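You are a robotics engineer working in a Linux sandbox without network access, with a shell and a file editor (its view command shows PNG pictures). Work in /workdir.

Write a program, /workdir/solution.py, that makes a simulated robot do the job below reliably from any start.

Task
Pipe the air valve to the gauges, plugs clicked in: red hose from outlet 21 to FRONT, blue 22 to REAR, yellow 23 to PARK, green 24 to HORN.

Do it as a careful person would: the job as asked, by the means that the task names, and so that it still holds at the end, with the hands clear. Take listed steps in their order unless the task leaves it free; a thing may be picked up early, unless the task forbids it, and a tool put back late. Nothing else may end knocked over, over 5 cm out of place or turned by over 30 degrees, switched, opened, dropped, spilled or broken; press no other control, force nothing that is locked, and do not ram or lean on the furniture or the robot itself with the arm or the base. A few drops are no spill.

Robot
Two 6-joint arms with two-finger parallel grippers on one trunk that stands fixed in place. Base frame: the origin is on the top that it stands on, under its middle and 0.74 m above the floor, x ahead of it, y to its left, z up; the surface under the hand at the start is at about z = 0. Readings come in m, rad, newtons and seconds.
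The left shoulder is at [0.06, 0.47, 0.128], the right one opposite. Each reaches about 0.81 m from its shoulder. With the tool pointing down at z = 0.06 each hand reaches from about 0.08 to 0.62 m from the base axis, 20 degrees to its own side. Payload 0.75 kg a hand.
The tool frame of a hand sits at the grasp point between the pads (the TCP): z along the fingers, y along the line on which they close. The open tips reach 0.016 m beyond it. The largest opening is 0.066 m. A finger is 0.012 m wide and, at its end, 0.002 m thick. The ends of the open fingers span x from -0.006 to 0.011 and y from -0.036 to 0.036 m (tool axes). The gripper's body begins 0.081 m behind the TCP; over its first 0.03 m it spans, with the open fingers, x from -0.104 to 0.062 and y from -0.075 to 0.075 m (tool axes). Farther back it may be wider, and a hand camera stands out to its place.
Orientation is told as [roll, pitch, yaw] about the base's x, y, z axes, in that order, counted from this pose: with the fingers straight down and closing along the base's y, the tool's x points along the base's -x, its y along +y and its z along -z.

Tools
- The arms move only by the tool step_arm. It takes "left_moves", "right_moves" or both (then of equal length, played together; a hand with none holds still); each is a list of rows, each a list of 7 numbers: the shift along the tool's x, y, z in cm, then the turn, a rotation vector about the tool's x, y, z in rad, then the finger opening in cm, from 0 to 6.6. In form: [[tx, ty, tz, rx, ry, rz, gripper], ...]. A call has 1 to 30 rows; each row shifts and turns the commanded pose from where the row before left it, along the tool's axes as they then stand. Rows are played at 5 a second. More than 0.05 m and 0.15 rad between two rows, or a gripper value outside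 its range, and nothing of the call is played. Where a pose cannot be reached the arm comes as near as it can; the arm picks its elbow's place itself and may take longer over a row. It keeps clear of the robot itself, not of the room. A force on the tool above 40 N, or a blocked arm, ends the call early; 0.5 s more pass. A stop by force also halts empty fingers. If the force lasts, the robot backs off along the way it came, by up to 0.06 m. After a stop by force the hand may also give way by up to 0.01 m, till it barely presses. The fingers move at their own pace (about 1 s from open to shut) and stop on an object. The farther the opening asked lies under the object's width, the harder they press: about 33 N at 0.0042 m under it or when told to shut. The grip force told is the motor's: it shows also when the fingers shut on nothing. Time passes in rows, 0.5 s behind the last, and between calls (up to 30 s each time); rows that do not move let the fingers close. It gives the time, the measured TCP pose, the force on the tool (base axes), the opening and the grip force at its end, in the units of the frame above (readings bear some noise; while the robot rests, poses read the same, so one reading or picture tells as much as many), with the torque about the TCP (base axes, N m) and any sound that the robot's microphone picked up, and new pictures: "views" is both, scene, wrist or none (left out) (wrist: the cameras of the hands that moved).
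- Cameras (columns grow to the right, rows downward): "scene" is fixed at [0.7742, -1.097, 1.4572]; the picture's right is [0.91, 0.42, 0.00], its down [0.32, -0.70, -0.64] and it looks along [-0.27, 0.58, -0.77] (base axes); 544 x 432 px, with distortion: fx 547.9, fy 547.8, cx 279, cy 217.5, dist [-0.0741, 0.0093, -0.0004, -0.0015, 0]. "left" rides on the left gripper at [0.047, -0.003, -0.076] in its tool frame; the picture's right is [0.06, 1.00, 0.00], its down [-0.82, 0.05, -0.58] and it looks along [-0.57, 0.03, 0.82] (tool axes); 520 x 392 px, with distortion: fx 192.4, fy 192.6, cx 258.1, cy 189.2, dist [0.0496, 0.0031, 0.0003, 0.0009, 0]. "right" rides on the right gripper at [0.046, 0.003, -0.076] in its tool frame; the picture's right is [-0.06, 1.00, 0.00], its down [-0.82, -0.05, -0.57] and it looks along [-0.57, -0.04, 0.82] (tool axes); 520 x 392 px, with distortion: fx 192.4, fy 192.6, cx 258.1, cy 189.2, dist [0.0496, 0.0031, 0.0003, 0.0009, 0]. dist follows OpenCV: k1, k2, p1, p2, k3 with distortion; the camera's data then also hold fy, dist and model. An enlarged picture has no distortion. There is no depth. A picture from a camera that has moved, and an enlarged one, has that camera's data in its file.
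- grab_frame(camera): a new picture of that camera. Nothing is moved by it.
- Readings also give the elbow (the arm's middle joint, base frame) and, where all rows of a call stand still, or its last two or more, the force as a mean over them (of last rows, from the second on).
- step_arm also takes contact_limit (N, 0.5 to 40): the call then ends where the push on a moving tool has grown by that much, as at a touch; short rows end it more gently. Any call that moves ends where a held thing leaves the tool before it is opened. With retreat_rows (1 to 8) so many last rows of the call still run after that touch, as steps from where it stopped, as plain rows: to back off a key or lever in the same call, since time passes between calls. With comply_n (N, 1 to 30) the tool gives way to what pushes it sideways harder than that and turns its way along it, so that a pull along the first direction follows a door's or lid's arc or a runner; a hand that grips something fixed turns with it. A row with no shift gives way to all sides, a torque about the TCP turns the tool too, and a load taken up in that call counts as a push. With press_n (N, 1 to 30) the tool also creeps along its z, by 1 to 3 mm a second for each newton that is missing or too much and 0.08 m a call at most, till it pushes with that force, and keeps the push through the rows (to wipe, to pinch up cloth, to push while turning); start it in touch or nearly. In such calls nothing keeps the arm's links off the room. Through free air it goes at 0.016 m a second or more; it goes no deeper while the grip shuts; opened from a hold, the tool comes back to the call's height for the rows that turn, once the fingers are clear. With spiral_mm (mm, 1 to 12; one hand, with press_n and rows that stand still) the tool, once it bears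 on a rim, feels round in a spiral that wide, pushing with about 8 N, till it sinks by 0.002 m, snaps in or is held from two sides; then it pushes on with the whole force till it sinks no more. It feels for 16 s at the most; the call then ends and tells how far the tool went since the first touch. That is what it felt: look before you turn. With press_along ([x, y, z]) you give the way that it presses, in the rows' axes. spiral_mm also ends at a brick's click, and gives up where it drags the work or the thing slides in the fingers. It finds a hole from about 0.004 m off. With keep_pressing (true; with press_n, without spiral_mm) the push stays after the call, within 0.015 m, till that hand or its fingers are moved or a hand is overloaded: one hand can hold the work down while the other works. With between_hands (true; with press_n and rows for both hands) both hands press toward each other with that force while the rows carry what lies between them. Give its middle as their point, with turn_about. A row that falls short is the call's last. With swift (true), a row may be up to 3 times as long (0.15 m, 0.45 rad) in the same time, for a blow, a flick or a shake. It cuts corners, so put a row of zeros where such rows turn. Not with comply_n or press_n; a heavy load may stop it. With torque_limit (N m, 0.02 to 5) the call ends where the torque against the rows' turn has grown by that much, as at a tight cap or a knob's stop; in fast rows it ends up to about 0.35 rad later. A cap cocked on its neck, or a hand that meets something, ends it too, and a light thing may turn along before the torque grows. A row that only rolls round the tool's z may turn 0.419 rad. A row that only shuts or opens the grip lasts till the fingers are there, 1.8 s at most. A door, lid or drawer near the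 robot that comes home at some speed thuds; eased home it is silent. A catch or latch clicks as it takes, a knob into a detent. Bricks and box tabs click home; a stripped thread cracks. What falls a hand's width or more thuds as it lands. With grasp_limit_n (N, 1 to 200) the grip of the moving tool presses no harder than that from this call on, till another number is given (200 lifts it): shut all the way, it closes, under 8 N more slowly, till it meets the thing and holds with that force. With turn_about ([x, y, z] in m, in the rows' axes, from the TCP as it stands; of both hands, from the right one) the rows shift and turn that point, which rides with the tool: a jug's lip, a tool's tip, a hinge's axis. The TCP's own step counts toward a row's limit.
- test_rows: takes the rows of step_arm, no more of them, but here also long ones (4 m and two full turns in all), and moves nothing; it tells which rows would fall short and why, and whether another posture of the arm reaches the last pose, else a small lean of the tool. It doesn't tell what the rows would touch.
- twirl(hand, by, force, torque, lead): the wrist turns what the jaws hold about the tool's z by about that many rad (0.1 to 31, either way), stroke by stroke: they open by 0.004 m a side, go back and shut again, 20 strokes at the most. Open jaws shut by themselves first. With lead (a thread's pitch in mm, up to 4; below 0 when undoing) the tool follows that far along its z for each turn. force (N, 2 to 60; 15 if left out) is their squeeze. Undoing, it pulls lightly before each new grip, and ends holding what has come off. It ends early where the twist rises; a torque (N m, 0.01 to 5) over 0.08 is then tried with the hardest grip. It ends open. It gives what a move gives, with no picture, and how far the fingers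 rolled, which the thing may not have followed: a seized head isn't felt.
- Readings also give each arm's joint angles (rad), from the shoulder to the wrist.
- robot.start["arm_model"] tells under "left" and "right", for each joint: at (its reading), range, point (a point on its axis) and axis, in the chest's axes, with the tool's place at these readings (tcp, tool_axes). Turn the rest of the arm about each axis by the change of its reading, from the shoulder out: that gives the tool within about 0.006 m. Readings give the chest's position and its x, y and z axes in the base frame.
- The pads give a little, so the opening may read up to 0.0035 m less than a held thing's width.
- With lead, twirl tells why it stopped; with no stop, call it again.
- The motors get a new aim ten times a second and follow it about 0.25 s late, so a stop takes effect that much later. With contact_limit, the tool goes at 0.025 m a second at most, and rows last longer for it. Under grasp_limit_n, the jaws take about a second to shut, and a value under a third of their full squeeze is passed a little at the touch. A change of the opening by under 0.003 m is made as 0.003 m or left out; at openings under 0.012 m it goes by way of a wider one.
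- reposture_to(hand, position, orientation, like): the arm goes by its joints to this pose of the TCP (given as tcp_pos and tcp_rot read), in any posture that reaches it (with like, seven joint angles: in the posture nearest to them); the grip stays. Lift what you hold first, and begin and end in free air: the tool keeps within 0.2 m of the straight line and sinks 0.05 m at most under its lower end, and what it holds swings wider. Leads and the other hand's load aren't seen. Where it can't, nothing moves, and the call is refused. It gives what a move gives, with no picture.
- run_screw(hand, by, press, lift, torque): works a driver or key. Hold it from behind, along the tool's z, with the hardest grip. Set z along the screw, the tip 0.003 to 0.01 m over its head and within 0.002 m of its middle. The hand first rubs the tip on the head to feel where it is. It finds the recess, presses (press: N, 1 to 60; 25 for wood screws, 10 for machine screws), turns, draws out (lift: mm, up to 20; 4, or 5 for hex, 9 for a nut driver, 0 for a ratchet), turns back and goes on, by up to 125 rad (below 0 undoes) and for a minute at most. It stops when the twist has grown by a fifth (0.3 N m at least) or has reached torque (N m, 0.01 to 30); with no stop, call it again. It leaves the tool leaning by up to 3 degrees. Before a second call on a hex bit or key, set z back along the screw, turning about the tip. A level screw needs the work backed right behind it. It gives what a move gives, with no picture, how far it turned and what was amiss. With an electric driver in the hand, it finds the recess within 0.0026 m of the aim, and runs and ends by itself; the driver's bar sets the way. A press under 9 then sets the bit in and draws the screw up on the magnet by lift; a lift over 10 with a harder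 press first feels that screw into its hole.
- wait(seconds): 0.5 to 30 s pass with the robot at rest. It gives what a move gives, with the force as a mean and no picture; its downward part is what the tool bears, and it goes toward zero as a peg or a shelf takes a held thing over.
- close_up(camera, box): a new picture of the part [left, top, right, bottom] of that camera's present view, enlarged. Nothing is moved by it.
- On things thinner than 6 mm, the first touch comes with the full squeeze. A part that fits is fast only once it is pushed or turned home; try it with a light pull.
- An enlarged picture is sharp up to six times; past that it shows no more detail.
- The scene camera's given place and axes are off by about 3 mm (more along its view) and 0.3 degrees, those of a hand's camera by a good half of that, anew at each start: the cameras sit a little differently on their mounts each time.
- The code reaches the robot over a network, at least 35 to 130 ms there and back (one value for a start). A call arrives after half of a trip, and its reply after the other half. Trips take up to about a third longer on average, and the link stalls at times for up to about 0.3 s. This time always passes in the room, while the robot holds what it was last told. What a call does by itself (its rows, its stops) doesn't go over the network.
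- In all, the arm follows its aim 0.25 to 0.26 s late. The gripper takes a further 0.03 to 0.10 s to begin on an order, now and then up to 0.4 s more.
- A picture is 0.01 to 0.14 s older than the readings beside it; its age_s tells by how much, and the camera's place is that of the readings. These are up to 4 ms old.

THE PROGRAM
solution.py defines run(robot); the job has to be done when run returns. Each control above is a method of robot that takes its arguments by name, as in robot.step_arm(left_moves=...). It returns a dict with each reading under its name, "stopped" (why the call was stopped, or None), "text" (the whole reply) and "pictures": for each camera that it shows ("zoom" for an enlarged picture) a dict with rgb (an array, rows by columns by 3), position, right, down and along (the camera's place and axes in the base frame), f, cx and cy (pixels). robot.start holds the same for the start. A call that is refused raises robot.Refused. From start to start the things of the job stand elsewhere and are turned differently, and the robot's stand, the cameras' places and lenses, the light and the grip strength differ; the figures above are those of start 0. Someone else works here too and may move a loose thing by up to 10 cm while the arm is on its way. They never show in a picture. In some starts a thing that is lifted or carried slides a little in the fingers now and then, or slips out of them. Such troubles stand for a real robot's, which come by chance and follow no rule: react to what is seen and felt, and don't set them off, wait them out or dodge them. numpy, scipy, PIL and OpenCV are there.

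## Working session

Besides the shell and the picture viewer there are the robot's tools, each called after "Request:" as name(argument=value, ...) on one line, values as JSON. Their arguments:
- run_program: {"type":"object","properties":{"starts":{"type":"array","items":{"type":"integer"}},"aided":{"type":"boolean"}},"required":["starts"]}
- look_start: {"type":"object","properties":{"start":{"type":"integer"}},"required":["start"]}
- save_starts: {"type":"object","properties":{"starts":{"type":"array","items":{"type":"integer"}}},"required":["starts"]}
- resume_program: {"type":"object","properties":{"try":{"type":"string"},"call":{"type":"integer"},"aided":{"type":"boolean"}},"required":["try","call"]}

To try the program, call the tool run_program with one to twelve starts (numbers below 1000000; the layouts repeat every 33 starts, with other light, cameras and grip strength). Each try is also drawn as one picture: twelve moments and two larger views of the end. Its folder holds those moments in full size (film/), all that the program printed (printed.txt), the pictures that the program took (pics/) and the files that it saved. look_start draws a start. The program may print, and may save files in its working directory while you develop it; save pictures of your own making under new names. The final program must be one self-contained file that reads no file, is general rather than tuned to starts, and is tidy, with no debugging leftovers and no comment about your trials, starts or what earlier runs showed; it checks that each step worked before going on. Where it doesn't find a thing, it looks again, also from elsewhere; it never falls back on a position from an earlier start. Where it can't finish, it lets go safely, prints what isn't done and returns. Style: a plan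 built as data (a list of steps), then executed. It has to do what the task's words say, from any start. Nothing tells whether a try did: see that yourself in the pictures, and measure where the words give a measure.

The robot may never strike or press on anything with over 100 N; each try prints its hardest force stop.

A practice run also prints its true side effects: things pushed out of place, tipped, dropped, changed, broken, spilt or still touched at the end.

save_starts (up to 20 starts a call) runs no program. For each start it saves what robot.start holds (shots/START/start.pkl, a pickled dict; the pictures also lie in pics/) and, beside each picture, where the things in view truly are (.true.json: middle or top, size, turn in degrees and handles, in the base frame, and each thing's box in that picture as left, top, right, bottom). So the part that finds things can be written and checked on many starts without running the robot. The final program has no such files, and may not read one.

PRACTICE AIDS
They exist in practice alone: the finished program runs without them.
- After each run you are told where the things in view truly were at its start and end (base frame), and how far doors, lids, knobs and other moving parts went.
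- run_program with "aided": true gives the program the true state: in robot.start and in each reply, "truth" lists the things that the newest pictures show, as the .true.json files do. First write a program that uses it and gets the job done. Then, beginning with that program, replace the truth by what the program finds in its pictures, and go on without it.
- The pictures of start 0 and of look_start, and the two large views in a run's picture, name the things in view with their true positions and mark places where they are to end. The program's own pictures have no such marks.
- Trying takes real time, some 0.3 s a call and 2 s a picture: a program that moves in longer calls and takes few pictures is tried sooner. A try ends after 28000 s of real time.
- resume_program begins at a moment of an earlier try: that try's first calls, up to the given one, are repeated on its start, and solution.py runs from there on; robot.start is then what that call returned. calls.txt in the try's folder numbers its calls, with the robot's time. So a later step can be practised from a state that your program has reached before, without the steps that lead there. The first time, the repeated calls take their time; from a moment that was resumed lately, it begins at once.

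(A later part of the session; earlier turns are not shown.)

```bash
cd /workdir && cat src/1_head.py src/2_vision.py
```

```text
"""Pipes the air valve to the gauges.

Each hose is taken by its two plugs, one in each hand, bent into an arch and clicked in, the valve end first.
The hand cameras find plugs and ports by fitting their edges; the plan is a list of steps, rebuilt after any mishap.
"""
from collections import namedtuple

import cv2
import numpy as np
from scipy.spatial.transform import Rotation

MM, DEG = 0.001, np.pi / 180
UP = np.array([0.0, 0.0, 1.0])

HOSES = {"red": ("21", "FRONT"), "blue": ("22", "REAR"), "yellow": ("23", "PARK"), "green": ("24", "HORN")}

# The rig's frame lies level with the ports' mouths: x toward the hoses, y from the valve to the gauges.
# Each port has the hand that serves it and the side it comes from, clear of the plugs seated before.
Port = namedtuple("Port", "x y side heading")
PORTS = {
    "21": Port(0.034, -0.152, "right", -85 * DEG), "FRONT": Port(0.024, 0.073, "left", 70 * DEG),
    "22": Port(0.034, -0.092, "right", -155 * DEG), "REAR": Port(0.024, 0.183, "left", 80 * DEG),
    "23": Port(-0.026, -0.152, "right", -75 * DEG), "PARK": Port(0.024, 0.018, "left", 24 * DEG),
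    "24": Port(-0.026, -0.092, "right", -155 * DEG), "HORN": Port(0.024, 0.128, "left", 24 * DEG),
}
RIG_HEIGHT, BOARD_HEIGHT = 0.059, 0.012
MANIFOLD = np.array([[0.0075, -0.0095], [0.0573, -0.0095], [0.0573, 0.210], [0.0075, 0.210]])
BLOCKS = [  # x from, x to, y from, y to, top: the plate, the valve, the manifold and the gauges
    (-0.070, 0.070, -0.225, 0.225, -0.041), (-0.046, 0.061, -0.200, -0.040, -0.003),
    (0.007, 0.058, -0.010, 0.210, -0.003), (-0.070, -0.012, -0.010, 0.210, 0.045)]

# The plug's frame: z along the nose, from the front of the collar; x through two corners of the hexagon.
PLUG_TIP, PLUG_MIDDLE, PLUG_TAIL = (np.array([0.0, 0.0, z * MM]) for z in (13.3, -17.0, -35.0))
PLUG_RADIUS, HOSE_LENGTH = 8.4 * MM, 0.46
GRIP_LEAN = 38 * DEG


class Trouble(Exception):
    """A step did not work."""


# ---------------------------------------------------------------- geometry

inv = np.linalg.inv


def unit(v):
    return v / np.linalg.norm(v, axis=-1, keepdims=True)


def turn(vector):
    return Rotation.from_rotvec(vector).as_matrix()


def turn_of(axes):
    return Rotation.from_matrix(axes).as_rotvec()


def about_y(angle):
    return turn([0, angle, 0])


def about_z(angle):
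    return turn([0, 0, angle])


def pose(position=(0, 0, 0), axes=np.eye(3)):
    T = np.eye(4)
    T[:3, :3], T[:3, 3] = axes, position
    return T


def carry(T, points):
    return np.asarray(points, float) @ T[:3, :3].T + T[:3, 3]


def placed(axes, point, at):
    """The pose with these axes whose `point` lies `at` the given place."""
    return pose(at - axes @ point, axes)


def apart(A, B):
    return np.linalg.norm(A[:3, 3] - B[:3, 3]), np.linalg.norm(turn_of(A[:3, :3].T @ B[:3, :3]))


def axes_along(axis, up=UP):
    """Axes with z along `axis` and y toward `up`."""
    x = unit(np.cross(up, axis) + 1e-9)
    return np.column_stack([x, np.cross(axis, x), axis])


def bearing(vector):
    return np.arctan2(vector[1], vector[0])


def mouth(name):
    return np.array([PORTS[name].x, PORTS[name].y, 0.0])


# ---------------------------------------------------------------- edge models: rows of a point and its direction

def line(a, b, step=1.0 * MM, trim=0.6 * MM):
    length = np.linalg.norm(b - a)
    along = np.linspace(trim, length - trim, max(2, int(length / step)))[:, None]
    return np.hstack([a + along * (b - a) / length, np.tile((b - a) / length, (len(along), 1))])


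def circle(radius, z, angles):
    c, s, o = np.cos(angles), np.sin(angles), np.zeros(len(angles))
    return np.column_stack([radius * c, radius * s, o + z, -s, c, o])


def hexagon(radius, z, phase=0.0):
    return circle(radius, z, phase + np.arange(6) * np.pi / 3)[:, :3]


def facing(corners, eye):
    middle = (corners + np.roll(corners, -1, 0)) / 2
    return np.sum(unit(middle * [1, 1, 0]) * unit(eye - middle), axis=1)


def flanks(radius, z0, z1, eye):
    view, half = np.arctan2(eye[1], eye[0]), np.arccos(min(1.0, radius / np.hypot(*eye[:2])))
    sides = circle(radius, 0, np.array([view - half, view + half]))[:, :3]
    return [line(side + z0 * UP, side + z1 * UP, trim=0.3 * MM) for side in sides]


def plug_edges(eye):
    edges = []
    for radius, front, back in ((8.66 * MM, 0, -7 * MM), (8.36 * MM, -7.6 * MM, -27 * MM)):
        a, b = hexagon(radius, front), hexagon(radius, back)
        seen = facing(a, eye) > 0.12
        for i in range(6):
            if seen[i] or seen[i - 1]:
                edges.append(line(a[i], b[i], 1.5 * MM))
            if seen[i]:
                edges.append(line(b[i], b[(i + 1) % 6]))
            if seen[i] and front == 0:
                edges.append(line(a[i], a[(i + 1) % 6]))
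    for radius, z0, z1 in ((3.87, 2.5, 5.5), (3.87, 8.2, 11.5), (4.85, -34.5, -29.0)):
        edges += flanks(radius * MM, z0 * MM, z1 * MM, eye)
    return np.vstack(edges)


def port_edges(eye, empty=True):
    top, rim, foot = (hexagon(r * MM, z * MM, np.pi / 6) for r, z in ((10.65, 0), (11.45, -0.8), (11.45, -6)))
    side, rise = facing(rim, eye), unit(eye)[2]
    around = np.linspace(0, 2 * np.pi, 24, endpoint=False)
    edges = [circle(radius * MM, 0, around) for radius in (5.1, 4.2) if empty]
    for i in range(6):
        outline = foot if side[i] > 0 else rim if side[i] + 0.87 * rise > 0 else top
        if empty or side[i] > 0:
            edges.append(line(outline[i], outline[(i + 1) % 6], 1.5 * MM, 1.0 * MM))
        if (side[i] > 0) != (side[i - 1] > 0) and rise < 0.8:
            edges.append(line(rim[i], foot[i]))
    return np.vstack(edges + [np.zeros((0, 6))])


def rig_edges(side, seated):
    """The model of one hand's half of the rig."""
    names = [name for name, port in PORTS.items() if port.side == side]
    top = np.c_[MANIFOLD, np.full(4, -6 * MM)]
    outline = [line(top[i - 1], top[i], 4 * MM, 3 * MM) for i in range(4) if side == "left"]
    return lambda eye: np.vstack(
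        outline + [port_edges(eye - mouth(name), name not in seated) + [*mouth(name), 0, 0, 0] for name in names])


# ---------------------------------------------------------------- pictures

class View:
    """An enlarged, undistorted picture. Poses that go in and come out are in the base frame."""

    def __init__(self, picture):
        self.rgb = cv2.GaussianBlur(picture["rgb"].astype(np.float32), (0, 0), 0.8)
        self.f, self.centre = picture["f"], np.array([picture["cx"], picture["cy"]])
        self.size = np.array(self.rgb.shape[1::-1])
        self.camera = camera_pose(picture)
        r, g, b = cv2.split(self.rgb)
        grey = (r + g + b) / 3
        self.gain = 1 / (cv2.GaussianBlur(grey, (0, 0), 12) + 25)
        self.layers = cv2.merge([grey, r - g, (r + g) / 2 - b])

    def project(self, points):
        return points[..., :2] / np.maximum(points[..., 2:], 1e-3) * self.f + self.centre

    def pixels(self, points):
        return self.project(carry(inv(self.camera), points))

    def inside(self, uv):
        return np.all((uv >= 2) & (uv < self.size - 3), axis=-1)

    @staticmethod
    def sample(image, uv):
        return cv2.remap(image, np.clip(uv, -9, 9999).astype(np.float32), None, cv2.INTER_LINEAR,
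                         borderMode=cv2.BORDER_REPLICATE)

    def mask(self, colour):
        r, g, b = cv2.split(np.log(self.rgb + 12))
        red, blue = r - g, b - g
        masks = {"red": (red > 0.55) & (blue > -0.7), "green": (red < -0.3) & (blue < 0.05),
                 "blue": (blue > 0.15) & (blue - red > 0.4), "yellow": (blue < -0.7) & (red < 0.35)}
        return (masks[colour] & (self.rgb.max(2) > 30)).astype(np.uint8)

    def outline(self, model, T):
        """The model's edge points in view (camera frame), their pixels and the edges' normals in the picture."""
        T = inv(self.camera) @ T
        edges = model(inv(T)[:3, 3])
        points = carry(T, edges[:, :3])
        uv = self.project(points)
        along = self.project(points + 1e-4 * edges[:, 3:] @ T[:3, :3].T) - uv
        keep = self.inside(uv) & (points[:, 2] > 0.02)
        return points[keep], uv[keep], unit(along[keep] + 1e-9) @ [[0, 1], [-1, 0]], len(edges)

    def edge_offsets(self, uv, normal, reach):
        """How far along each normal the nearest clear edge lies, and how clear it is."""
        steps = np.arange(-reach - 1.5, reach + 1.6, 0.5)
        across = uv[:, None] + steps[:, None] * normal[:, None]
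        along = (normal @ [[0, 1], [-1, 0]])[:, None]
        profile = sum(self.sample(self.layers, across + k * along) for k in (-1.5, 0, 1.5)) / 3
        slope = np.linalg.norm(profile[:, 2:] - profile[:, :-2], axis=2) * self.sample(self.gain, uv[:, None])
        left, mid, right, steps = slope[:, :-2], slope[:, 1:-1], slope[:, 2:], steps[2:-2]
        merit = np.where((mid >= left) & (mid > right), np.sqrt(mid) * np.exp(-(steps / (reach + 1)) ** 2), 0)
        at = np.arange(len(uv)), merit.argmax(1)
        bend = np.maximum(2 * mid[at] - left[at] - right[at], 1e-6)
        offset = steps[at[1]] + 0.25 * np.clip((right[at] - left[at]) / bend, -1, 1)
        return offset, np.where(merit[at] > 0, np.clip(mid[at] / 0.04 - 0.25, 0, 1), 0)

    def refine(self, model, T, pivot, axes, slack):
        """Pulls the model onto the picture's edges, within about `slack` of these axes. Gives pose and match."""
        to_camera = inv(self.camera)
        prior = np.r_[np.full(3, 1 / 0.02), np.full(3, 1 / slack)] ** 2
        for reach in (6, 5, 4, 3, 2, 2, 1.5, 1.5):
            points, uv, normal, _ = self.outline(model, T)
            if len(uv) < 20:
                return T, 0.0
            offset, strength = self.edge_offsets(uv, normal, reach)
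            push = np.c_[normal, -np.sum(normal * points[:, :2], 1) / points[:, 2]] * self.f / points[:, 2:]
            lever = points - carry(to_camera @ T, pivot)
            J = np.hstack([push @ to_camera[:3, :3], np.cross(lever, push) @ to_camera[:3, :3]])
            drift, step = np.r_[0, 0, 0, turn_of(T[:3, :3] @ axes.T)], np.zeros(6)
            for scale in (reach, reach / 2, reach / 3):
                weight = strength / (1 + ((offset - J @ step) / scale) ** 2) ** 2 / 4
                step = np.linalg.solve(J.T @ (J * weight[:, None]) + np.diag(prior),
                                       J.T @ (weight * offset) - prior * drift)
            T = placed(turn(step[3:]) @ T[:3, :3], pivot, carry(T, pivot) + step[:3])
        return T, self.match(model, T)

    def match(self, model, T):
        """The share of the model's edges that the picture shows."""
        _, uv, normal, total = self.outline(model, T)
        if len(uv) < 20:
            return 0.0
        offset, strength = self.edge_offsets(uv, normal, 2)
        return float(np.sum(strength * np.exp(-(offset / 1.2) ** 2)) / total)

    def edge_directions(self):
        gx, gy = (cv2.Sobel(self.layers, cv2.CV_32F, *d, scale=1 / 8) * self.gain[..., None] for d in ((1, 0), (0, 1)))
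        xx, yy, xy = (gx * gx).sum(2), (gy * gy).sum(2), (gx * gy).sum(2)
        return cv2.GaussianBlur(cv2.merge([xx - yy, 2 * xy]) / (xx + yy + 0.03 ** 2)[..., None], (0, 0), 1.5)

    def locate(self, model, guess, pivot, reach, turns=((0, 0, 0),), depths=(1.0,), slack=0.08, keep=5):
        """The best fit within `reach` (m, across the view) of the guess, tried at several turns and distances."""
        eye, centre = self.camera[:3, 3], carry(guess, pivot)
        ray = carry(inv(self.camera), centre)
        span = int(np.clip(reach * self.f / max(ray[2], 0.02), 2, 200))
        field = cv2.copyMakeBorder(self.edge_directions(), *[span] * 4, cv2.BORDER_CONSTANT, value=0)
        starts = []
        for T in (placed(guess[:3, :3] @ turn(t), pivot, eye + d * (centre - eye)) for t in turns for d in depths):
            _, uv, normal, total = self.outline(model, T)
            if len(uv) < 20:
                continue
            xy = np.rint(uv).astype(int)
            low, high = xy.min(0), xy.max(0) + 1
            template = np.zeros((*(high - low)[::-1], 2), np.float32)
            np.add.at(template, tuple((xy - low).T[::-1]), np.c_[normal ** 2 @ [1, -1], 2 * normal.prod(1)])
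            window = field[low[1]:high[1] + 2 * span, low[0]:high[0] + 2 * span]
            _, score, _, at = cv2.minMaxLoc(cv2.matchTemplate(window, template, cv2.TM_CCORR))
            shift = np.array([at[0] - span, at[1] - span, 0]) * ray[2] / self.f
            swing = turn(self.camera[:3, :3] @ np.cross(unit(ray), unit(ray + shift)))
            starts.append((score / total, placed(swing, eye, eye) @ T, T[:3, :3]))
        starts.sort(key=lambda start: -start[0])
        fits = [self.refine(model, T, pivot, axes, slack) for _, T, axes in starts[:keep]]
        return max(fits, key=lambda fit: fit[1], default=(guess, 0.0))

    def manifold(self):
        """How well the blue top of the manifold shows, and the rough pose of the rig that follows from it."""
        step, low = 2 * MM, np.array([-0.05, -0.6])
        x, y = np.meshgrid(*(start + step * np.arange(n) for start, n in zip(low, (350, 600))), indexing="ij")
        uv = self.pixels(np.dstack([x, y, np.full_like(x, RIG_HEIGHT - 0.012)]))
        blue = (self.sample(self.mask("blue"), uv) * self.inside(uv)).astype(np.float32)
        middle, grid = MANIFOLD.mean(0), np.moveaxis(np.mgrid[-75:76, -75:76], 0, 2) * step
        best = (0.0, None)
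        for yaw in np.arange(-45, 46, 2) * DEG:
            beyond = np.max(np.abs(grid @ about_z(yaw)[:2, :2]) - (MANIFOLD[2] - middle), axis=2)
            template = np.where(beyond < 0, 1.0, np.where(beyond < 0.015, -0.5, 0.0)) / np.sum(beyond < 0)
            _, score, _, at = cv2.minMaxLoc(cv2.filter2D(blue, -1, template, borderType=cv2.BORDER_CONSTANT))
            if score > best[0]:
                best = score, placed(about_z(yaw), np.r_[middle, 0], np.r_[low + step * np.array(at[::-1]), RIG_HEIGHT])
        return best

    def lumps(self, colour):
        """Places where that colour is as thick as a plug's body lying low over the table."""
        mask = cv2.morphologyEx(self.mask(colour), cv2.MORPH_CLOSE, np.ones((3, 3), np.uint8))
        thickness = cv2.distanceTransform(mask, cv2.DIST_L2, cv2.DIST_MASK_PRECISE)
        places = []
        for _ in range(40):
            _, radius, _, at = cv2.minMaxLoc(thickness)
            if radius < 2.5:
                break
            cv2.circle(thickness, at, int(2.5 * radius), 0, -1)
            ray = np.r_[(np.array(at) - self.centre) / self.f, 1]
            place = carry(self.camera, ray * self.f * PLUG_RADIUS / radius)
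            eye = self.camera[:3, 3]
            share = (BOARD_HEIGHT + PLUG_RADIUS - eye[2]) / (place[2] - eye[2])
            if 0.65 < share < 2.0:
                places.append(eye + (place - eye) * (share if share < 1.15 else 1))
        return places

    def plug_near(self, place, colour):
        """The plug of that colour at about this place, however it is turned; None if there is none."""
        ray = unit(place - self.camera[:3, 3])
        seeds = [axes_along(about_z(heading) @ about_y(dip) @ [1, 0, 0], -ray) @ about_z(roll)
                 for heading in np.arange(0, 360, 10) * DEG for dip in (0, 35 * DEG) for roll in (-20 * DEG, 0, 20 * DEG)]
        plug, match = self.locate(plug_edges, pose(place - PLUG_MIDDLE), PLUG_MIDDLE, 0.010,
                                  [turn_of(seed) for seed in seeds], slack=0.3, keep=8)
        plug, match = self.locate(plug_edges, plug, PLUG_MIDDLE, 0.003, rolls(), (0.92, 1, 1.08), slack=0.2)
        return plug if match > 0.5 and self.shows(plug, colour) else None

    def blank_out(self, plug):
        """Leaves the plug's own edges out of later fits."""
        for radius, ends in ((9.5 * MM, (0.5 * MM, -0.04)), (5 * MM, (0, PLUG_TIP[2]))):
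            corners = np.vstack([circle(radius, z, np.arange(12) * np.pi / 6)[:, :3] for z in ends])
            cv2.fillConvexPoly(self.gain, cv2.convexHull(np.int32(self.pixels(carry(plug, corners)))), 0)

    def rig(self, side, seated, guess, pivot, reach):
        """The pose of one hand's half of the rig, as this view shows it, and its match."""
        wide = reach > 0.015
        turns = [yaw * DEG * UP for yaw in ((0, -2, 2, -4, 4, -6, 6) if wide else (0,))]
        depths = (1, 0.96, 1.04, 0.92, 1.08) if wide else (1, 0.98, 1.02)
        return self.locate(rig_edges(side, seated), guess, pivot, reach, turns, depths, slack=0.05)

    def shows(self, plug, colour):
        body = np.outer(np.linspace(-0.023, -0.011, 9), UP)
        return self.sample(self.mask(colour), self.pixels(carry(plug, body))[None]).mean() > 0.5


def camera_pose(picture):
    axes = np.array([picture["right"], picture["down"], picture["along"]]).T
    return pose(picture["position"], Rotation.from_matrix(axes).as_matrix())


def rolls():
    return [roll * DEG * UP for roll in (0, -15, 15, 30)]
```

```bash
cd /workdir && cat src/3_arms.py
```

```text
# ---------------------------------------------------------------- arms

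SIDES = {"right": -1, "left": 1}
OPEN, GRIP_OPENING = 6.6, 3.0
UPPER_ARM, FOREARM, HAND = np.array([0.0595, 0.0, 0.3]), 0.3, 0.1997
JOINT_RANGE = np.array([[-3.0, -1.77, 0.45, -3.0, 0.1, -3.0], [3.0, 1.18, 3.0, 3.0, 2.17, 3.0]])
JOINT_STIFFNESS = np.array([55.0, 230.0, 220.0, 50.0, 100.0, 20.0])


def tool_axes(heading, lean):
    """Fingers down with the camera toward `heading`, then swung toward the camera's side by `lean`."""
    return about_z(heading) @ np.diag([1.0, -1.0, -1.0]) @ about_y(lean)


def shoulder(side):
    return np.array([0.06, 0.47 * SIDES[side], 0.128])


def forward(side, q):
    upper = about_z(q[0]) @ about_y(q[1])
    fore = upper @ about_y(q[2])
    axes = fore @ about_z(q[3]) @ about_y(q[4]) @ about_z(q[5])
    return pose(shoulder(side) + upper @ UPPER_ARM + FOREARM * fore[:, 2] + HAND * axes[:, 2], axes)


def inverse(side, T):
    """Joint angles for a tool pose; one too far away gives a straight elbow, which is outside JOINT_RANGE."""
    upper, skew = np.linalg.norm(UPPER_ARM), np.arctan2(UPPER_ARM[0], UPPER_ARM[2])
    wrist = carry(T, [0, 0, -HAND]) - shoulder(side)
    bend = np.arccos(np.clip((wrist @ wrist - upper ** 2 - FOREARM ** 2) / (2 * upper * FOREARM), -1, 1))
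    swing = np.arctan2(wrist[1], wrist[0])
    lift = np.arctan2(np.hypot(*wrist[:2]), wrist[2]) - np.arctan2(FOREARM * np.sin(bend), upper + FOREARM * np.cos(bend))
    M = (about_z(swing) @ about_y(lift + bend)).T @ T[:3, :3]
    return np.array([swing, lift - skew, bend + skew, np.arctan2(M[1, 2], M[0, 2]),
                     np.arccos(np.clip(M[2, 2], -1, 1)), np.arctan2(M[2, 1], -M[2, 0])])


def reaches(side, *poses):
    joints = np.array([inverse(side, T) for T in poses])
    return bool(np.all((joints > JOINT_RANGE[0]) & (joints < JOINT_RANGE[1])))


def loaded(side, T, point, force):
    """The pose to command so that the soft joints leave the tool at T while its `point` pushes with `force`."""
    q = inverse(side, T)
    lever = np.array([carry(forward(side, q + d), point) - carry(T, point) for d in 1e-5 * np.eye(6)]) / 1e-5
    return forward(side, q + lever @ force / JOINT_STIFFNESS)


def leg(side, A, B, count):
    """Poses after A up to B: the fingertips go straight, the wrist turns as its joints would."""
    a, b = inverse(side, A), inverse(side, B)
    return [pose(A[:3, 3] + share * (B[:3, 3] - A[:3, 3]), forward(side, a + share * (b - a))[:3, :3])
            for share in np.arange(1, count + 1) / count]


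def rows_needed(side, A, B, step):
    poses = [A] + leg(side, A, B, 10)
    distance, angle = 10 * np.max([apart(*pair) for pair in zip(poses, poses[1:])], axis=0)
    joint = np.abs(inverse(side, A) - inverse(side, B)).max()
    return int(np.ceil(max(distance / step, angle / 0.12, joint / 0.16, 1)))


def swirl(T, radius):
    """A level spiral that closes in on T. It shakes the joints out of their friction."""
    count = 3 + round(radius / (0.55 * MM))
    return [pose(about_z(i * np.pi / 3.5) @ [radius * (1 - i / (count - 1)), 0, 0]) @ T for i in range(count)]


class Arm:
    """`at` is the measured tool pose and `aim` the commanded one.

    `held` is the plug's pose in the tool's frame, `route` the waypoints from where that plug was taken.
    """

    def __init__(self, robot, side):
        self.robot, self.side = robot, side
        self.read(robot.start)
        self.aim, self.opening = self.at, OPEN
        self.lens = robot.start["pictures"][side]
        self.mount = inv(self.at) @ camera_pose(self.lens)
        self.held, self.route = None, []

    def read(self, reply):
        axes = Rotation.from_euler("xyz", reply[f"{self.side}_tcp_rot"]).as_matrix() @ np.diag([-1, 1, -1])
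        self.at = pose(reply[f"{self.side}_tcp_pos"], axes)
        self.width, self.force = reply[f"{self.side}_width"], np.array(reply[f"{self.side}_wrist_force"])

    def rows(self, poses):
        steps = [inv(A) @ B for A, B in zip([self.aim] + poses, poses)]
        self.aim = poses[-1]
        return [[float(v) for v in (*100 * step[:3, 3], *turn_of(step[:3, :3]), self.opening)] for step in steps]

    def look(self, point=None, span=None):
        """A picture `span` metres wide around the point, or the whole view."""
        size = np.array(self.lens["rgb"].shape[1::-1])
        corner, zoom = np.zeros(2), 1.0
        if point is not None:
            ray = carry(inv(self.at @ self.mount), point)
            ray[2] = max(ray[2], 0.02)
            zoom = np.clip(size[0] * ray[2] / (span * self.lens["f"]), 1, 5.5)
            centre = ray[:2] / ray[2] * self.lens["f"] + [self.lens["cx"], self.lens["cy"]]
            corner = np.clip(centre - size / zoom / 2, 0, size - size / zoom)
        box = [int(v) for v in (*corner, *(corner + size / zoom))]
        view = View(self.robot.close_up(camera=self.side, box=box)["pictures"]["zoom"])
        self.at = view.camera @ inv(self.mount)
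        return view

    def gazing(self, point, axes, distance):
        """The tool pose with these axes from which the camera sees the point just ahead of the fingers."""
        return placed(axes, carry(self.mount, distance * unit(np.array([0, -0.52, 1]))), point)
```

```bash
cd /workdir && cat src/4_job.py
```

```text
# ---------------------------------------------------------------- grasps

HULL = np.array([(x, y, z) for z, half_x, half_y in ((0.014, 0.006, 0.018), (-0.010, 0.012, 0.028), (-0.040, 0.018, 0.040),
                                                    (-0.081, 0.030, 0.060), (-0.110, 0.030, 0.060))
                 for x in (-half_x, 0, half_x) for y in np.linspace(-half_y, half_y, 5)]
                + [(x, y, -0.085) for x in (0.062, -0.070, -0.104) for y in (-0.022, 0.022)])


def grip_on_plug(lean):
    """The tool's pose in the frame of a plug whose y points to the side the hand comes from."""
    axes = np.array([[0, 1, 0], [0, 0, 1], [1, 0, 0]]) @ tool_axes(0, lean)
    return pose(PLUG_MIDDLE + [0, 0.008, -0.015 * np.sin(lean)], axes)


def raised(grasp, lean, height):
    return grasp @ pose(about_y(-lean) @ [0, 0, -height])


def clear(tool, rig, seated):
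    """Whether the gripper keeps off the table, the rig and the seated plugs."""
    x, y, z = carry(inv(rig) @ tool, HULL).T
    plugs = [(p.x - 0.012, p.x + 0.012, p.y - 0.012, p.y + 0.012, 0.05) for p in map(PORTS.get, seated)]
    margin = 0.005
    return z.min() > -RIG_HEIGHT - 0.012 and not any(
        np.any((x > x0 - margin) & (x < x1 + margin) & (y > y0 - margin) & (y < y1 + margin) & (z < top - 0.012))
        for x0, x1, y0, y1, top in BLOCKS + plugs)


def find_grasp(arm, plug, lean, rig, seated):
    """The tool pose on the plug, from as near straight above as arm and rig allow; None if there is none."""
    axis = plug[:3, 2]
    most = 180 if abs(axis[2]) > 0.6 else 20
    for roll in sorted(np.arange(-most, most + 1, 10), key=abs):
        grasp = pose(plug[:3, 3], axes_along(axis) @ about_z(roll * DEG)) @ grip_on_plug(lean)
        way = [raised(grasp, lean, height) for height in (0, 0.03, 0.06)]
        if reaches(arm.side, *way) and all(clear(T, rig, seated) for T in way):
            return grasp
    return None


def lying(rig, x, y, side):
    """A plug that lies on the board with its middle at this place of the rig's frame, the nose outward."""
    axes = axes_along(np.array([0, SIDES[side], 0.0]))
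    return rig @ placed(axes, PLUG_MIDDLE, np.array([x, y, BOARD_HEIGHT + 0.0075 - RIG_HEIGHT]))


def nose_down(arm, rig, tip, heading):
    """The tool pose that holds its plug upright with the tip at this place of the rig's frame."""
    axes = tool_axes(heading, GRIP_LEAN - np.pi / 2)
    swing = np.cross(axes @ arm.held[:3, 2], -UP)
    axes = turn(unit(swing + 1e-12) * np.arcsin(np.linalg.norm(swing))) @ axes
    return rig @ placed(axes, carry(arm.held, PLUG_TIP), np.asarray(tip, float))


def stand_off(name, heading, height=0.06):
    return mouth(name) + about_z(heading) @ [0.04, 0, height]


def heading_at(arm, rig, name):
    """The port's heading, turned toward the arm's own side as far as its reach demands."""
    for heading in PORTS[name].heading + SIDES[arm.side] * np.arange(0, 31, 3) * DEG:
        if reaches(arm.side, *(nose_down(arm, rig, tip, heading) for tip in (mouth(name), stand_off(name, heading)))):
            return heading
    raise Trouble(f"port {name} is out of reach as the plug is held")


def bend(arm, rig, down):
    """Waypoints from the tool pose `down` on a lying plug to an upright plug in front of the rig."""
    outward = SIDES[arm.side]
    start = pose(0.03 * UP - 0.005 * outward * rig[:3, 1]) @ down
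    upright = nose_down(arm, rig, (0.13, 0.13 * outward, 0.07), outward * np.pi / 2)
    tail = carry(arm.held, PLUG_TAIL)
    shift = carry(upright, tail) - carry(start, tail)
    return [down, start] + [placed(T[:3, :3], tail, carry(start, tail) + shift * [s ** 1.6, s ** 1.6, s])
                            for T, s in zip(leg(arm.side, start, upright, 9), np.arange(1, 10) / 9)]


# ---------------------------------------------------------------- the job

MISHAPS = 4
LOOKOUTS = [  # x and outward y in the rig's frame, and the camera's distance
    (0.167, 0.255, 0.30), (0.19, 0.10, 0.32), (0.24, 0.36, 0.32), (0.0, 0.30, 0.40), (-0.02, 0.10, 0.44)]


class Job:
    def __init__(self, robot):
        self.robot = robot
        self.arms = {side: Arm(robot, side) for side in SIDES}
        self.rig, self.seated, self.plugs = None, set(), {}
        self.surveyed = self.snapped = False

    def arm_of(self, name):
        return self.arms[PORTS[name].side]

    # ---- moving

    def play(self, paths, **options):
        """Plays equally long lists of tool poses, one for each arm that moves. Gives why it stopped, if it did."""
        stopped = None
        for first in range(0, len(next(iter(paths.values()))), 30):
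            moves = {f"{arm.side}_moves": arm.rows(path[first:first + 30]) for arm, path in paths.items()}
            reply = self.robot.step_arm(**moves, **options)
            self.snapped |= "snap" in reply["text"]
            stopped = reply["stopped"]
            for arm in self.arms.values():
                arm.read(reply)
                if stopped and arm in paths:
                    arm.aim = arm.at
            if stopped:
                break
        for arm in self.arms.values():
            if arm.held is not None and arm.width < 0.0105:
                arm.held = None
                raise Trouble(f"the plug slipped out of the {arm.side} hand")
        if stopped and "contact_limit" not in options:
            raise Trouble(f"a move was stopped: {stopped}")
        return stopped

    def move(self, routes, step=0.03, **options):
        """Takes each arm through its waypoints, in step with the other."""
        paths = {arm: [arm.aim] for arm in routes}
        for goals in zip(*routes.values()):
            count = max(rows_needed(arm.side, paths[arm][-1], goal, step) for arm, goal in zip(routes, goals))
            for arm, goal in zip(routes, goals):
                paths[arm] += leg(arm.side, paths[arm][-1], goal, count)
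        return self.play({arm: path[1:] for arm, path in paths.items()}, **options)

    def settle(self, arm, goal, tolerance):
        """Brings the tool closer to the goal than the joints' friction lets a plain move."""
        for _ in range(4):
            self.play({arm: leg(arm.side, arm.aim, goal, rows_needed(arm.side, arm.aim, goal, 0.01)) + swirl(goal, 0.006)})
            arm.aim = arm.at
            distance, angle = apart(arm.at, goal)
            if distance < tolerance and angle < 1 * DEG:
                break

    def set_fingers(self, arm, opening):
        arm.opening = opening
        self.play({arm: [arm.aim] * 3})

    def lookout(self, arm, x, y, distance):
        """A place on the board, and the tool pose that looks down on it."""
        place = carry(lying(self.rig, x, y * SIDES[arm.side], arm.side), PLUG_MIDDLE)
        axes = self.rig[:3, :3] @ tool_axes(SIDES[arm.side] * np.pi / 2, -12 * DEG)
        return place, arm.gazing(place, axes, distance)

    def home(self, arm):
        return self.lookout(arm, *LOOKOUTS[0])[1]

    # ---- looking

    def survey(self):
        """Finds the rig from high above; then each hand takes a closer look at its own ports."""
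        for x, y, heading in ((0.27, 0.12, 180), (0.27, 0.22, 150), (0.35, 0.12, 180), (0.20, 0.18, 130)):
            self.move({arm: [pose((x, y * SIDES[arm.side], 0.33), tool_axes(heading * DEG * SIDES[arm.side], 5 * DEG))]
                       for arm in self.arms.values()})
            match, rough = max((arm.look().manifold() for arm in self.arms.values()), key=lambda found: found[0])
            if match > 0.3 and self.survey_closely(rough):
                return
        raise Trouble("the rig is not found")

    def survey_closely(self, rough):
        arms = list(self.arms.values())
        middles = np.array([np.mean([mouth(name) for name in PORTS if self.arm_of(name) is arm], 0) for arm in arms])
        distance, seen = 0.36 if self.seated else 0.22, []
        self.move({arm: [arm.gazing(carry(rough, middle), tool_axes(np.pi, 5 * DEG), distance)]
                   for arm, middle in zip(arms, middles)})
        for arm, middle in zip(arms, middles):
            rig, match = arm.look(carry(rough, middle), 0.34).rig(arm.side, self.seated, rough, middle, 0.06)
            if match < 0.3:
                return False
            # The rig stands level: what tilt it seems to have is the hand's own.
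            hand = arm.at[:3, 3]
            seen.append(hand + turn(np.cross(rig[:3, 2], UP)) @ (carry(rig, middle) - hand))
        axes = about_z(bearing(seen[1] - seen[0]) - bearing(middles[1] - middles[0]))
        self.rig = placed(axes, middles.mean(0), np.r_[np.mean(seen, 0)[:2], RIG_HEIGHT])
        self.surveyed = True
        return True

    def spot(self, arm, colour, near, known):
        """The loose plug of that colour closest to a place, apart from those known; None if there is none in view."""
        taken = [carry(self.rig, mouth(name)) for name in PORTS if colour == "yellow" or name in self.seated]
        taken += [carry(plug, PLUG_MIDDLE) for plug in known]
        places = [place for place in arm.look(near, 0.42).lumps(colour)
                  if all(np.linalg.norm((place - other)[:2]) > 0.025 for other in taken)]
        places.sort(key=lambda place: np.linalg.norm(place - near))
        plugs = (arm.look(place, 0.11).plug_near(place, colour) for place in places[:5])
        return next((plug for plug in plugs if plug is not None), None)

    def find(self, colour, names):
        """Finds a plug of the hose for each of these ports, first in front of the rig, then all around it."""
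        found = []
        for lookout in LOOKOUTS:
            looks = {arm: self.lookout(arm, *lookout) for arm in self.arms.values()}
            self.move({arm: [T] for arm, (_, T) in looks.items()})
            for arm, (place, _) in looks.items():
                plug = self.spot(arm, colour, place, found)
                found += [] if plug is None else [plug]
                if len(found) == len(names):
                    found.sort(key=lambda plug: (inv(self.rig) @ plug)[1, 3])
                    self.plugs = dict(zip(names, found))
                    return
        raise Trouble(f"a {colour} plug is not found")

    def sight_held(self, arm, view):
        turns = [[pitch * DEG, 0, 0] + roll for pitch in (0, -10, 10, -20, 20) for roll in rolls()]
        plug, match = view.locate(plug_edges, arm.at @ arm.held, PLUG_MIDDLE, 0.015, turns, (1, 0.95, 1.05), slack=0.15)
        if match < 0.5:
            raise Trouble(f"the plug is not seen in the {arm.side} hand")
        arm.held = inv(arm.at) @ pose(plug[:3, 3], axes_along(plug[:3, 2], -arm.at[:3, 2]))

    def sight_port(self, arm, name, port, reach):
        """Measures the held plug and the port in one picture. Gives the port's pose, or None if it is not seen."""
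        view = arm.look((carry(arm.at @ arm.held, PLUG_TIP) + port[:3, 3]) / 2, 0.13 + reach)
        self.sight_held(arm, view)
        view.blank_out(arm.at @ arm.held)
        port = view.rig(arm.side, self.seated, port @ pose(-mouth(name)), mouth(name), reach)[0] @ pose(mouth(name))
        return port if view.match(port_edges, port) > 0.4 else None

    # ---- taking and bringing

    def grasp_on(self, arm, plug, lean):
        grasp = find_grasp(arm, plug, lean, self.rig, self.seated)
        if grasp is None:
            raise Trouble(f"the {arm.side} hand cannot grip the plug where it lies")
        return grasp

    def take(self, colour, name, lean=GRIP_LEAN):
        arm, plug = self.arm_of(name), self.plugs[name]
        for height in (0.06, 0.025):
            self.move({arm: [raised(self.grasp_on(arm, plug, lean), lean, height)]})
            arm.opening = GRIP_OPENING
            view = arm.look(carry(plug, PLUG_MIDDLE), 0.10 + height)
            turns = [[0, yaw * DEG, 0] + roll for yaw in (0, -6, 6) for roll in rolls()]
            plug, match = view.locate(plug_edges, plug, PLUG_MIDDLE, 0.035, turns, (1, 0.9, 1.1), slack=0.15)
            if match < 0.5 or not view.shows(plug, colour):
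                raise Trouble(f"the {colour} plug is no longer where it was")
        grasp = self.grasp_on(arm, plug, lean)
        self.settle(arm, raised(grasp, lean, 0.022), 0.002)
        self.move({arm: [raised(grasp, lean, -0.010)]}, step=0.003, contact_limit=5)
        self.set_fingers(arm, 0)
        arm.aim = arm.at
        if not 0.0115 < arm.width < 0.0185:
            raise Trouble(f"the {arm.side} hand missed the {colour} plug")
        arm.held, arm.route = inv(grip_on_plug(lean)), [arm.at]
        self.sight_held(arm, arm.look(carry(arm.at @ arm.held, PLUG_MIDDLE), 0.10))

    def handy(self, arm, plug, spare=0.006, lean=GRIP_LEAN):
        shifts = spare * np.array([[1, -SIDES[arm.side], 0], [-1, 0, 0]])
        return all(find_grasp(arm, pose(shift) @ plug, lean, self.rig, self.seated) is not None for shift in shifts)

    def make_room(self, colour, name):
        """Lays a plug down afresh, if it lies where its hand cannot take it as the port needs."""
        arm, plug = self.arm_of(name), self.plugs[name]
        if self.handy(arm, plug):
            return
        x, y, _ = carry(inv(self.rig) @ plug, PLUG_MIDDLE)
        outward = SIDES[arm.side]
        places = (lying(self.rig, np.clip(x, 0.115, 0.23), outward * far, arm.side)
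                  for far in np.arange(np.clip(outward * y, 0.20, 0.30), 0.40, 0.01))
        place = next((place for place in places if self.handy(arm, place, 0.015)), None)
        lean = next((lean for lean in np.array([15, 0, -15, -30]) * DEG if self.handy(arm, plug, lean=lean)), None)
        if place is None or lean is None:
            raise Trouble(f"the {colour} plug is out of reach")
        self.take(colour, name, lean)
        down = place @ inv(arm.held)
        self.move({arm: [pose(0.03 * UP) @ arm.aim, pose(0.03 * UP) @ down]}, step=0.015)
        self.put_down(arm, down)
        self.find(colour, list(self.plugs))

    def put_down(self, arm, down):
        self.move({arm: [pose(-0.012 * UP) @ down]}, step=0.004, contact_limit=5)
        arm.held, arm.route = None, []
        self.set_fingers(arm, GRIP_OPENING)
        self.move({arm: [pose(0.06 * UP) @ arm.at]})
        arm.opening = OPEN

    def bring(self, names):
        """Bends the hose into an arch in front of the rig and carries it over the other hoses to its ports."""
        for name in names:
            arm = self.arm_of(name)
            heading = heading_at(arm, self.rig, name)
            if arm.side == "right":
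                over = [((0.12, -0.13, 0.23), -np.pi / 2), (stand_off(name, heading, 0.23), heading)]
            else:
                over = [((0.11, 0.13, 0.17), 80 * DEG), ((0.08, min(PORTS[name].y + 0.05, 0.18), 0.17), 75 * DEG)]
            over.append((stand_off(name, heading), heading))
            arm.route = bend(arm, self.rig, arm.aim) + [nose_down(arm, self.rig, *waypoint) for waypoint in over]
        self.move({arm: arm.route[1:] for arm in map(self.arm_of, names)}, step=0.025)

    def lay_back(self):
        """After a mishap: takes the hands back the way they came and lays down what they hold."""
        busy = [arm for arm in self.arms.values() if arm.route]
        for arm in busy:
            if arm.held is not None and len(self.seated) % 2 and len(arm.route) > 1:
                near = lying(self.rig, 0.125, 0.12 * SIDES[arm.side], arm.side)
                arm.route[:-3] = bend(arm, self.rig, near @ inv(arm.held))
        if busy and all(len(arm.route) > 1 for arm in busy):
            passed = max(1, min(np.argmin([apart(arm.at, T)[0] for T in arm.route]) for arm in busy))
            self.move({arm: [pose(max(0, arm.route[passed][2, 3] - arm.at[2, 3]) * UP) @ arm.aim]
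                       + arm.route[passed:0:-1] for arm in busy}, step=0.025)
        for arm in self.arms.values():
            if arm.held is not None:
                self.put_down(arm, arm.route[0])
            else:
                self.set_fingers(arm, max(arm.opening, GRIP_OPENING))
                self.move({arm: [pose(np.clip(0.2 - arm.at[2, 3], 0, 0.06) * UP) @ arm.aim]})
                arm.opening, arm.route = OPEN, []
        if self.rig is not None:
            self.move({arm: [self.home(arm)] for arm in self.arms.values()})

    # ---- plugging in

    def tip(self, arm, port):
        return carry(inv(port) @ arm.at @ arm.held, PLUG_TIP)

    def bearing_on(self, arm, port, heading, force, tilt=(0, 0, 0)):
        """The pose to command for the plug to push on the port with this force, tilted about its tip."""
        goal = nose_down(arm, port @ pose(min(self.tip(arm, port)[2], 0) * UP, turn(tilt)), (0, 0, 0), heading)
        return loaded(arm.side, goal, carry(arm.held, PLUG_TIP), -force * port[:3, 2])

    def feel(self, arm, port, heading, force, radius):
        """Slides the nose round on the port in a spiral."""
        aim = self.bearing_on(arm, port, heading, force)
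        self.play({arm: leg(arm.side, arm.aim, aim, max(3, rows_needed(arm.side, arm.aim, aim, 0.01))) + swirl(aim, radius)})

    def rock(self, arm, port, heading, force):
        """Rocks the plug a little about its tip while pushing, which walks it in without jamming."""
        path = []
        for row in range(19):
            fade = min(1, (18 - row) / 5)
            tilt = about_z(row * np.pi / 6) @ [4 * DEG * min(fade, (row + 1) / 2), 0, 0]
            shake = about_z(-row * np.pi / 3.5) @ [0.003 * fade, 0, 0]
            path.append(pose(shake) @ self.bearing_on(arm, port, heading, force, tilt))
        self.play({arm: leg(arm.side, arm.aim, path[0], rows_needed(arm.side, arm.aim, path[0], 0.01)) + path[1:]})

    def approach(self, arm, name, heading):
        """Finds the port and brings the nose just above it. Gives the port's pose."""
        for height in (0.06, 0.09, 0.045, 0.07):
            self.move({arm: [nose_down(arm, self.rig, stand_off(name, heading, height), heading)]}, step=0.015)
            port = self.sight_port(arm, name, self.rig @ pose(mouth(name)), 0.03)
            if port is not None:
                self.move({arm: [nose_down(arm, port, 0.018 * UP, heading)]}, step=0.015)
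                port = self.sight_port(arm, name, port, 0.012)
            if port is not None:
                self.settle(arm, nose_down(arm, port, 0.007 * UP, heading), 0.002)
                port = self.sight_port(arm, name, port, 0.004)
            if port is not None:
                return port
        self.surveyed = False
        raise Trouble(f"port {name} is not seen")

    def enter(self, arm, port, heading):
        """Feels the nose into the port's mouth. Gives the port's pose as felt, or None if the nose stays out."""
        for force, radius in ((5, 0.008), (5, 0.010), (5, 0.012)):
            self.feel(arm, port, heading, force, radius)
            *across, height = self.tip(arm, port)
            if np.linalg.norm(across) > 0.007:
                break
            if height < -0.0035:
                self.sight_held(arm, arm.look(carry(arm.at @ arm.held, PLUG_TIP), 0.12))
                return port @ pose([*self.tip(arm, port)[:2], 0])
        return None

    def click(self, arm, port, heading):
        """Pushes harder and harder till the plug clicks; then tries it with a light pull."""
        self.snapped = False
        for force in (14, 18, 21, 24, 27, 30, 33):
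            self.rock(arm, port, heading, force)
            if self.snapped or self.tip(arm, port)[2] < -0.019:
                break
        depth = self.tip(arm, port)[2]
        self.feel(arm, port, heading, -4, 0.003)
        return self.snapped and self.tip(arm, port)[2] < depth + 0.003

    def seat(self, name):
        arm = self.arm_of(name)
        for _ in range(3):
            heading = heading_at(arm, self.rig, name)
            port = self.enter(arm, self.approach(arm, name, heading), heading)
            if port is not None and self.click(arm, port, heading):
                break
            self.move({arm: [pose(0.03 * UP) @ arm.at]}, step=0.006)
        else:
            raise Trouble(f"the plug does not click into port {name}")
        self.seated.add(name)
        self.move({arm: [arm.at]}, step=0.008)
        back = [nose_down(arm, port, about_z(heading) @ [0.04, 0, height], heading) for height in (0.0, 0.06)]
        if arm.side == "right":
            back.append(nose_down(arm, self.rig, stand_off(name, heading, 0.22), heading))
        arm.held, arm.route = None, []
        self.set_fingers(arm, 2.6)
        self.move({arm: back + [self.home(arm)]})
        arm.opening = OPEN


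# ---------------------------------------------------------------- the plan

def plan(job):
    """The steps that are left, as (action, arguments...)."""
    steps = [] if job.surveyed else [("survey",)]
    for colour, ports in HOSES.items():
        names = [name for name in ports if name not in job.seated]
        if names:
            steps += [("find", colour, names)]
            steps += [("make_room", colour, name) for name in names]
            steps += [("take", colour, name) for name in names]
            steps += [("bring", names)]
            steps += [("seat", name) for name in names]
    return steps


def run(robot):
    job = Job(robot)
    steps, mishaps = plan(job), 0
    while steps:
        action, *arguments = steps.pop(0)
        try:
            getattr(job, action)(*arguments)
        except (Trouble, robot.Refused) as trouble:
            mishaps += 1
            steps = [("lay_back",)] + (plan(job) if mishaps < MISHAPS else [])
            if mishaps > MISHAPS + 1:
                break
```

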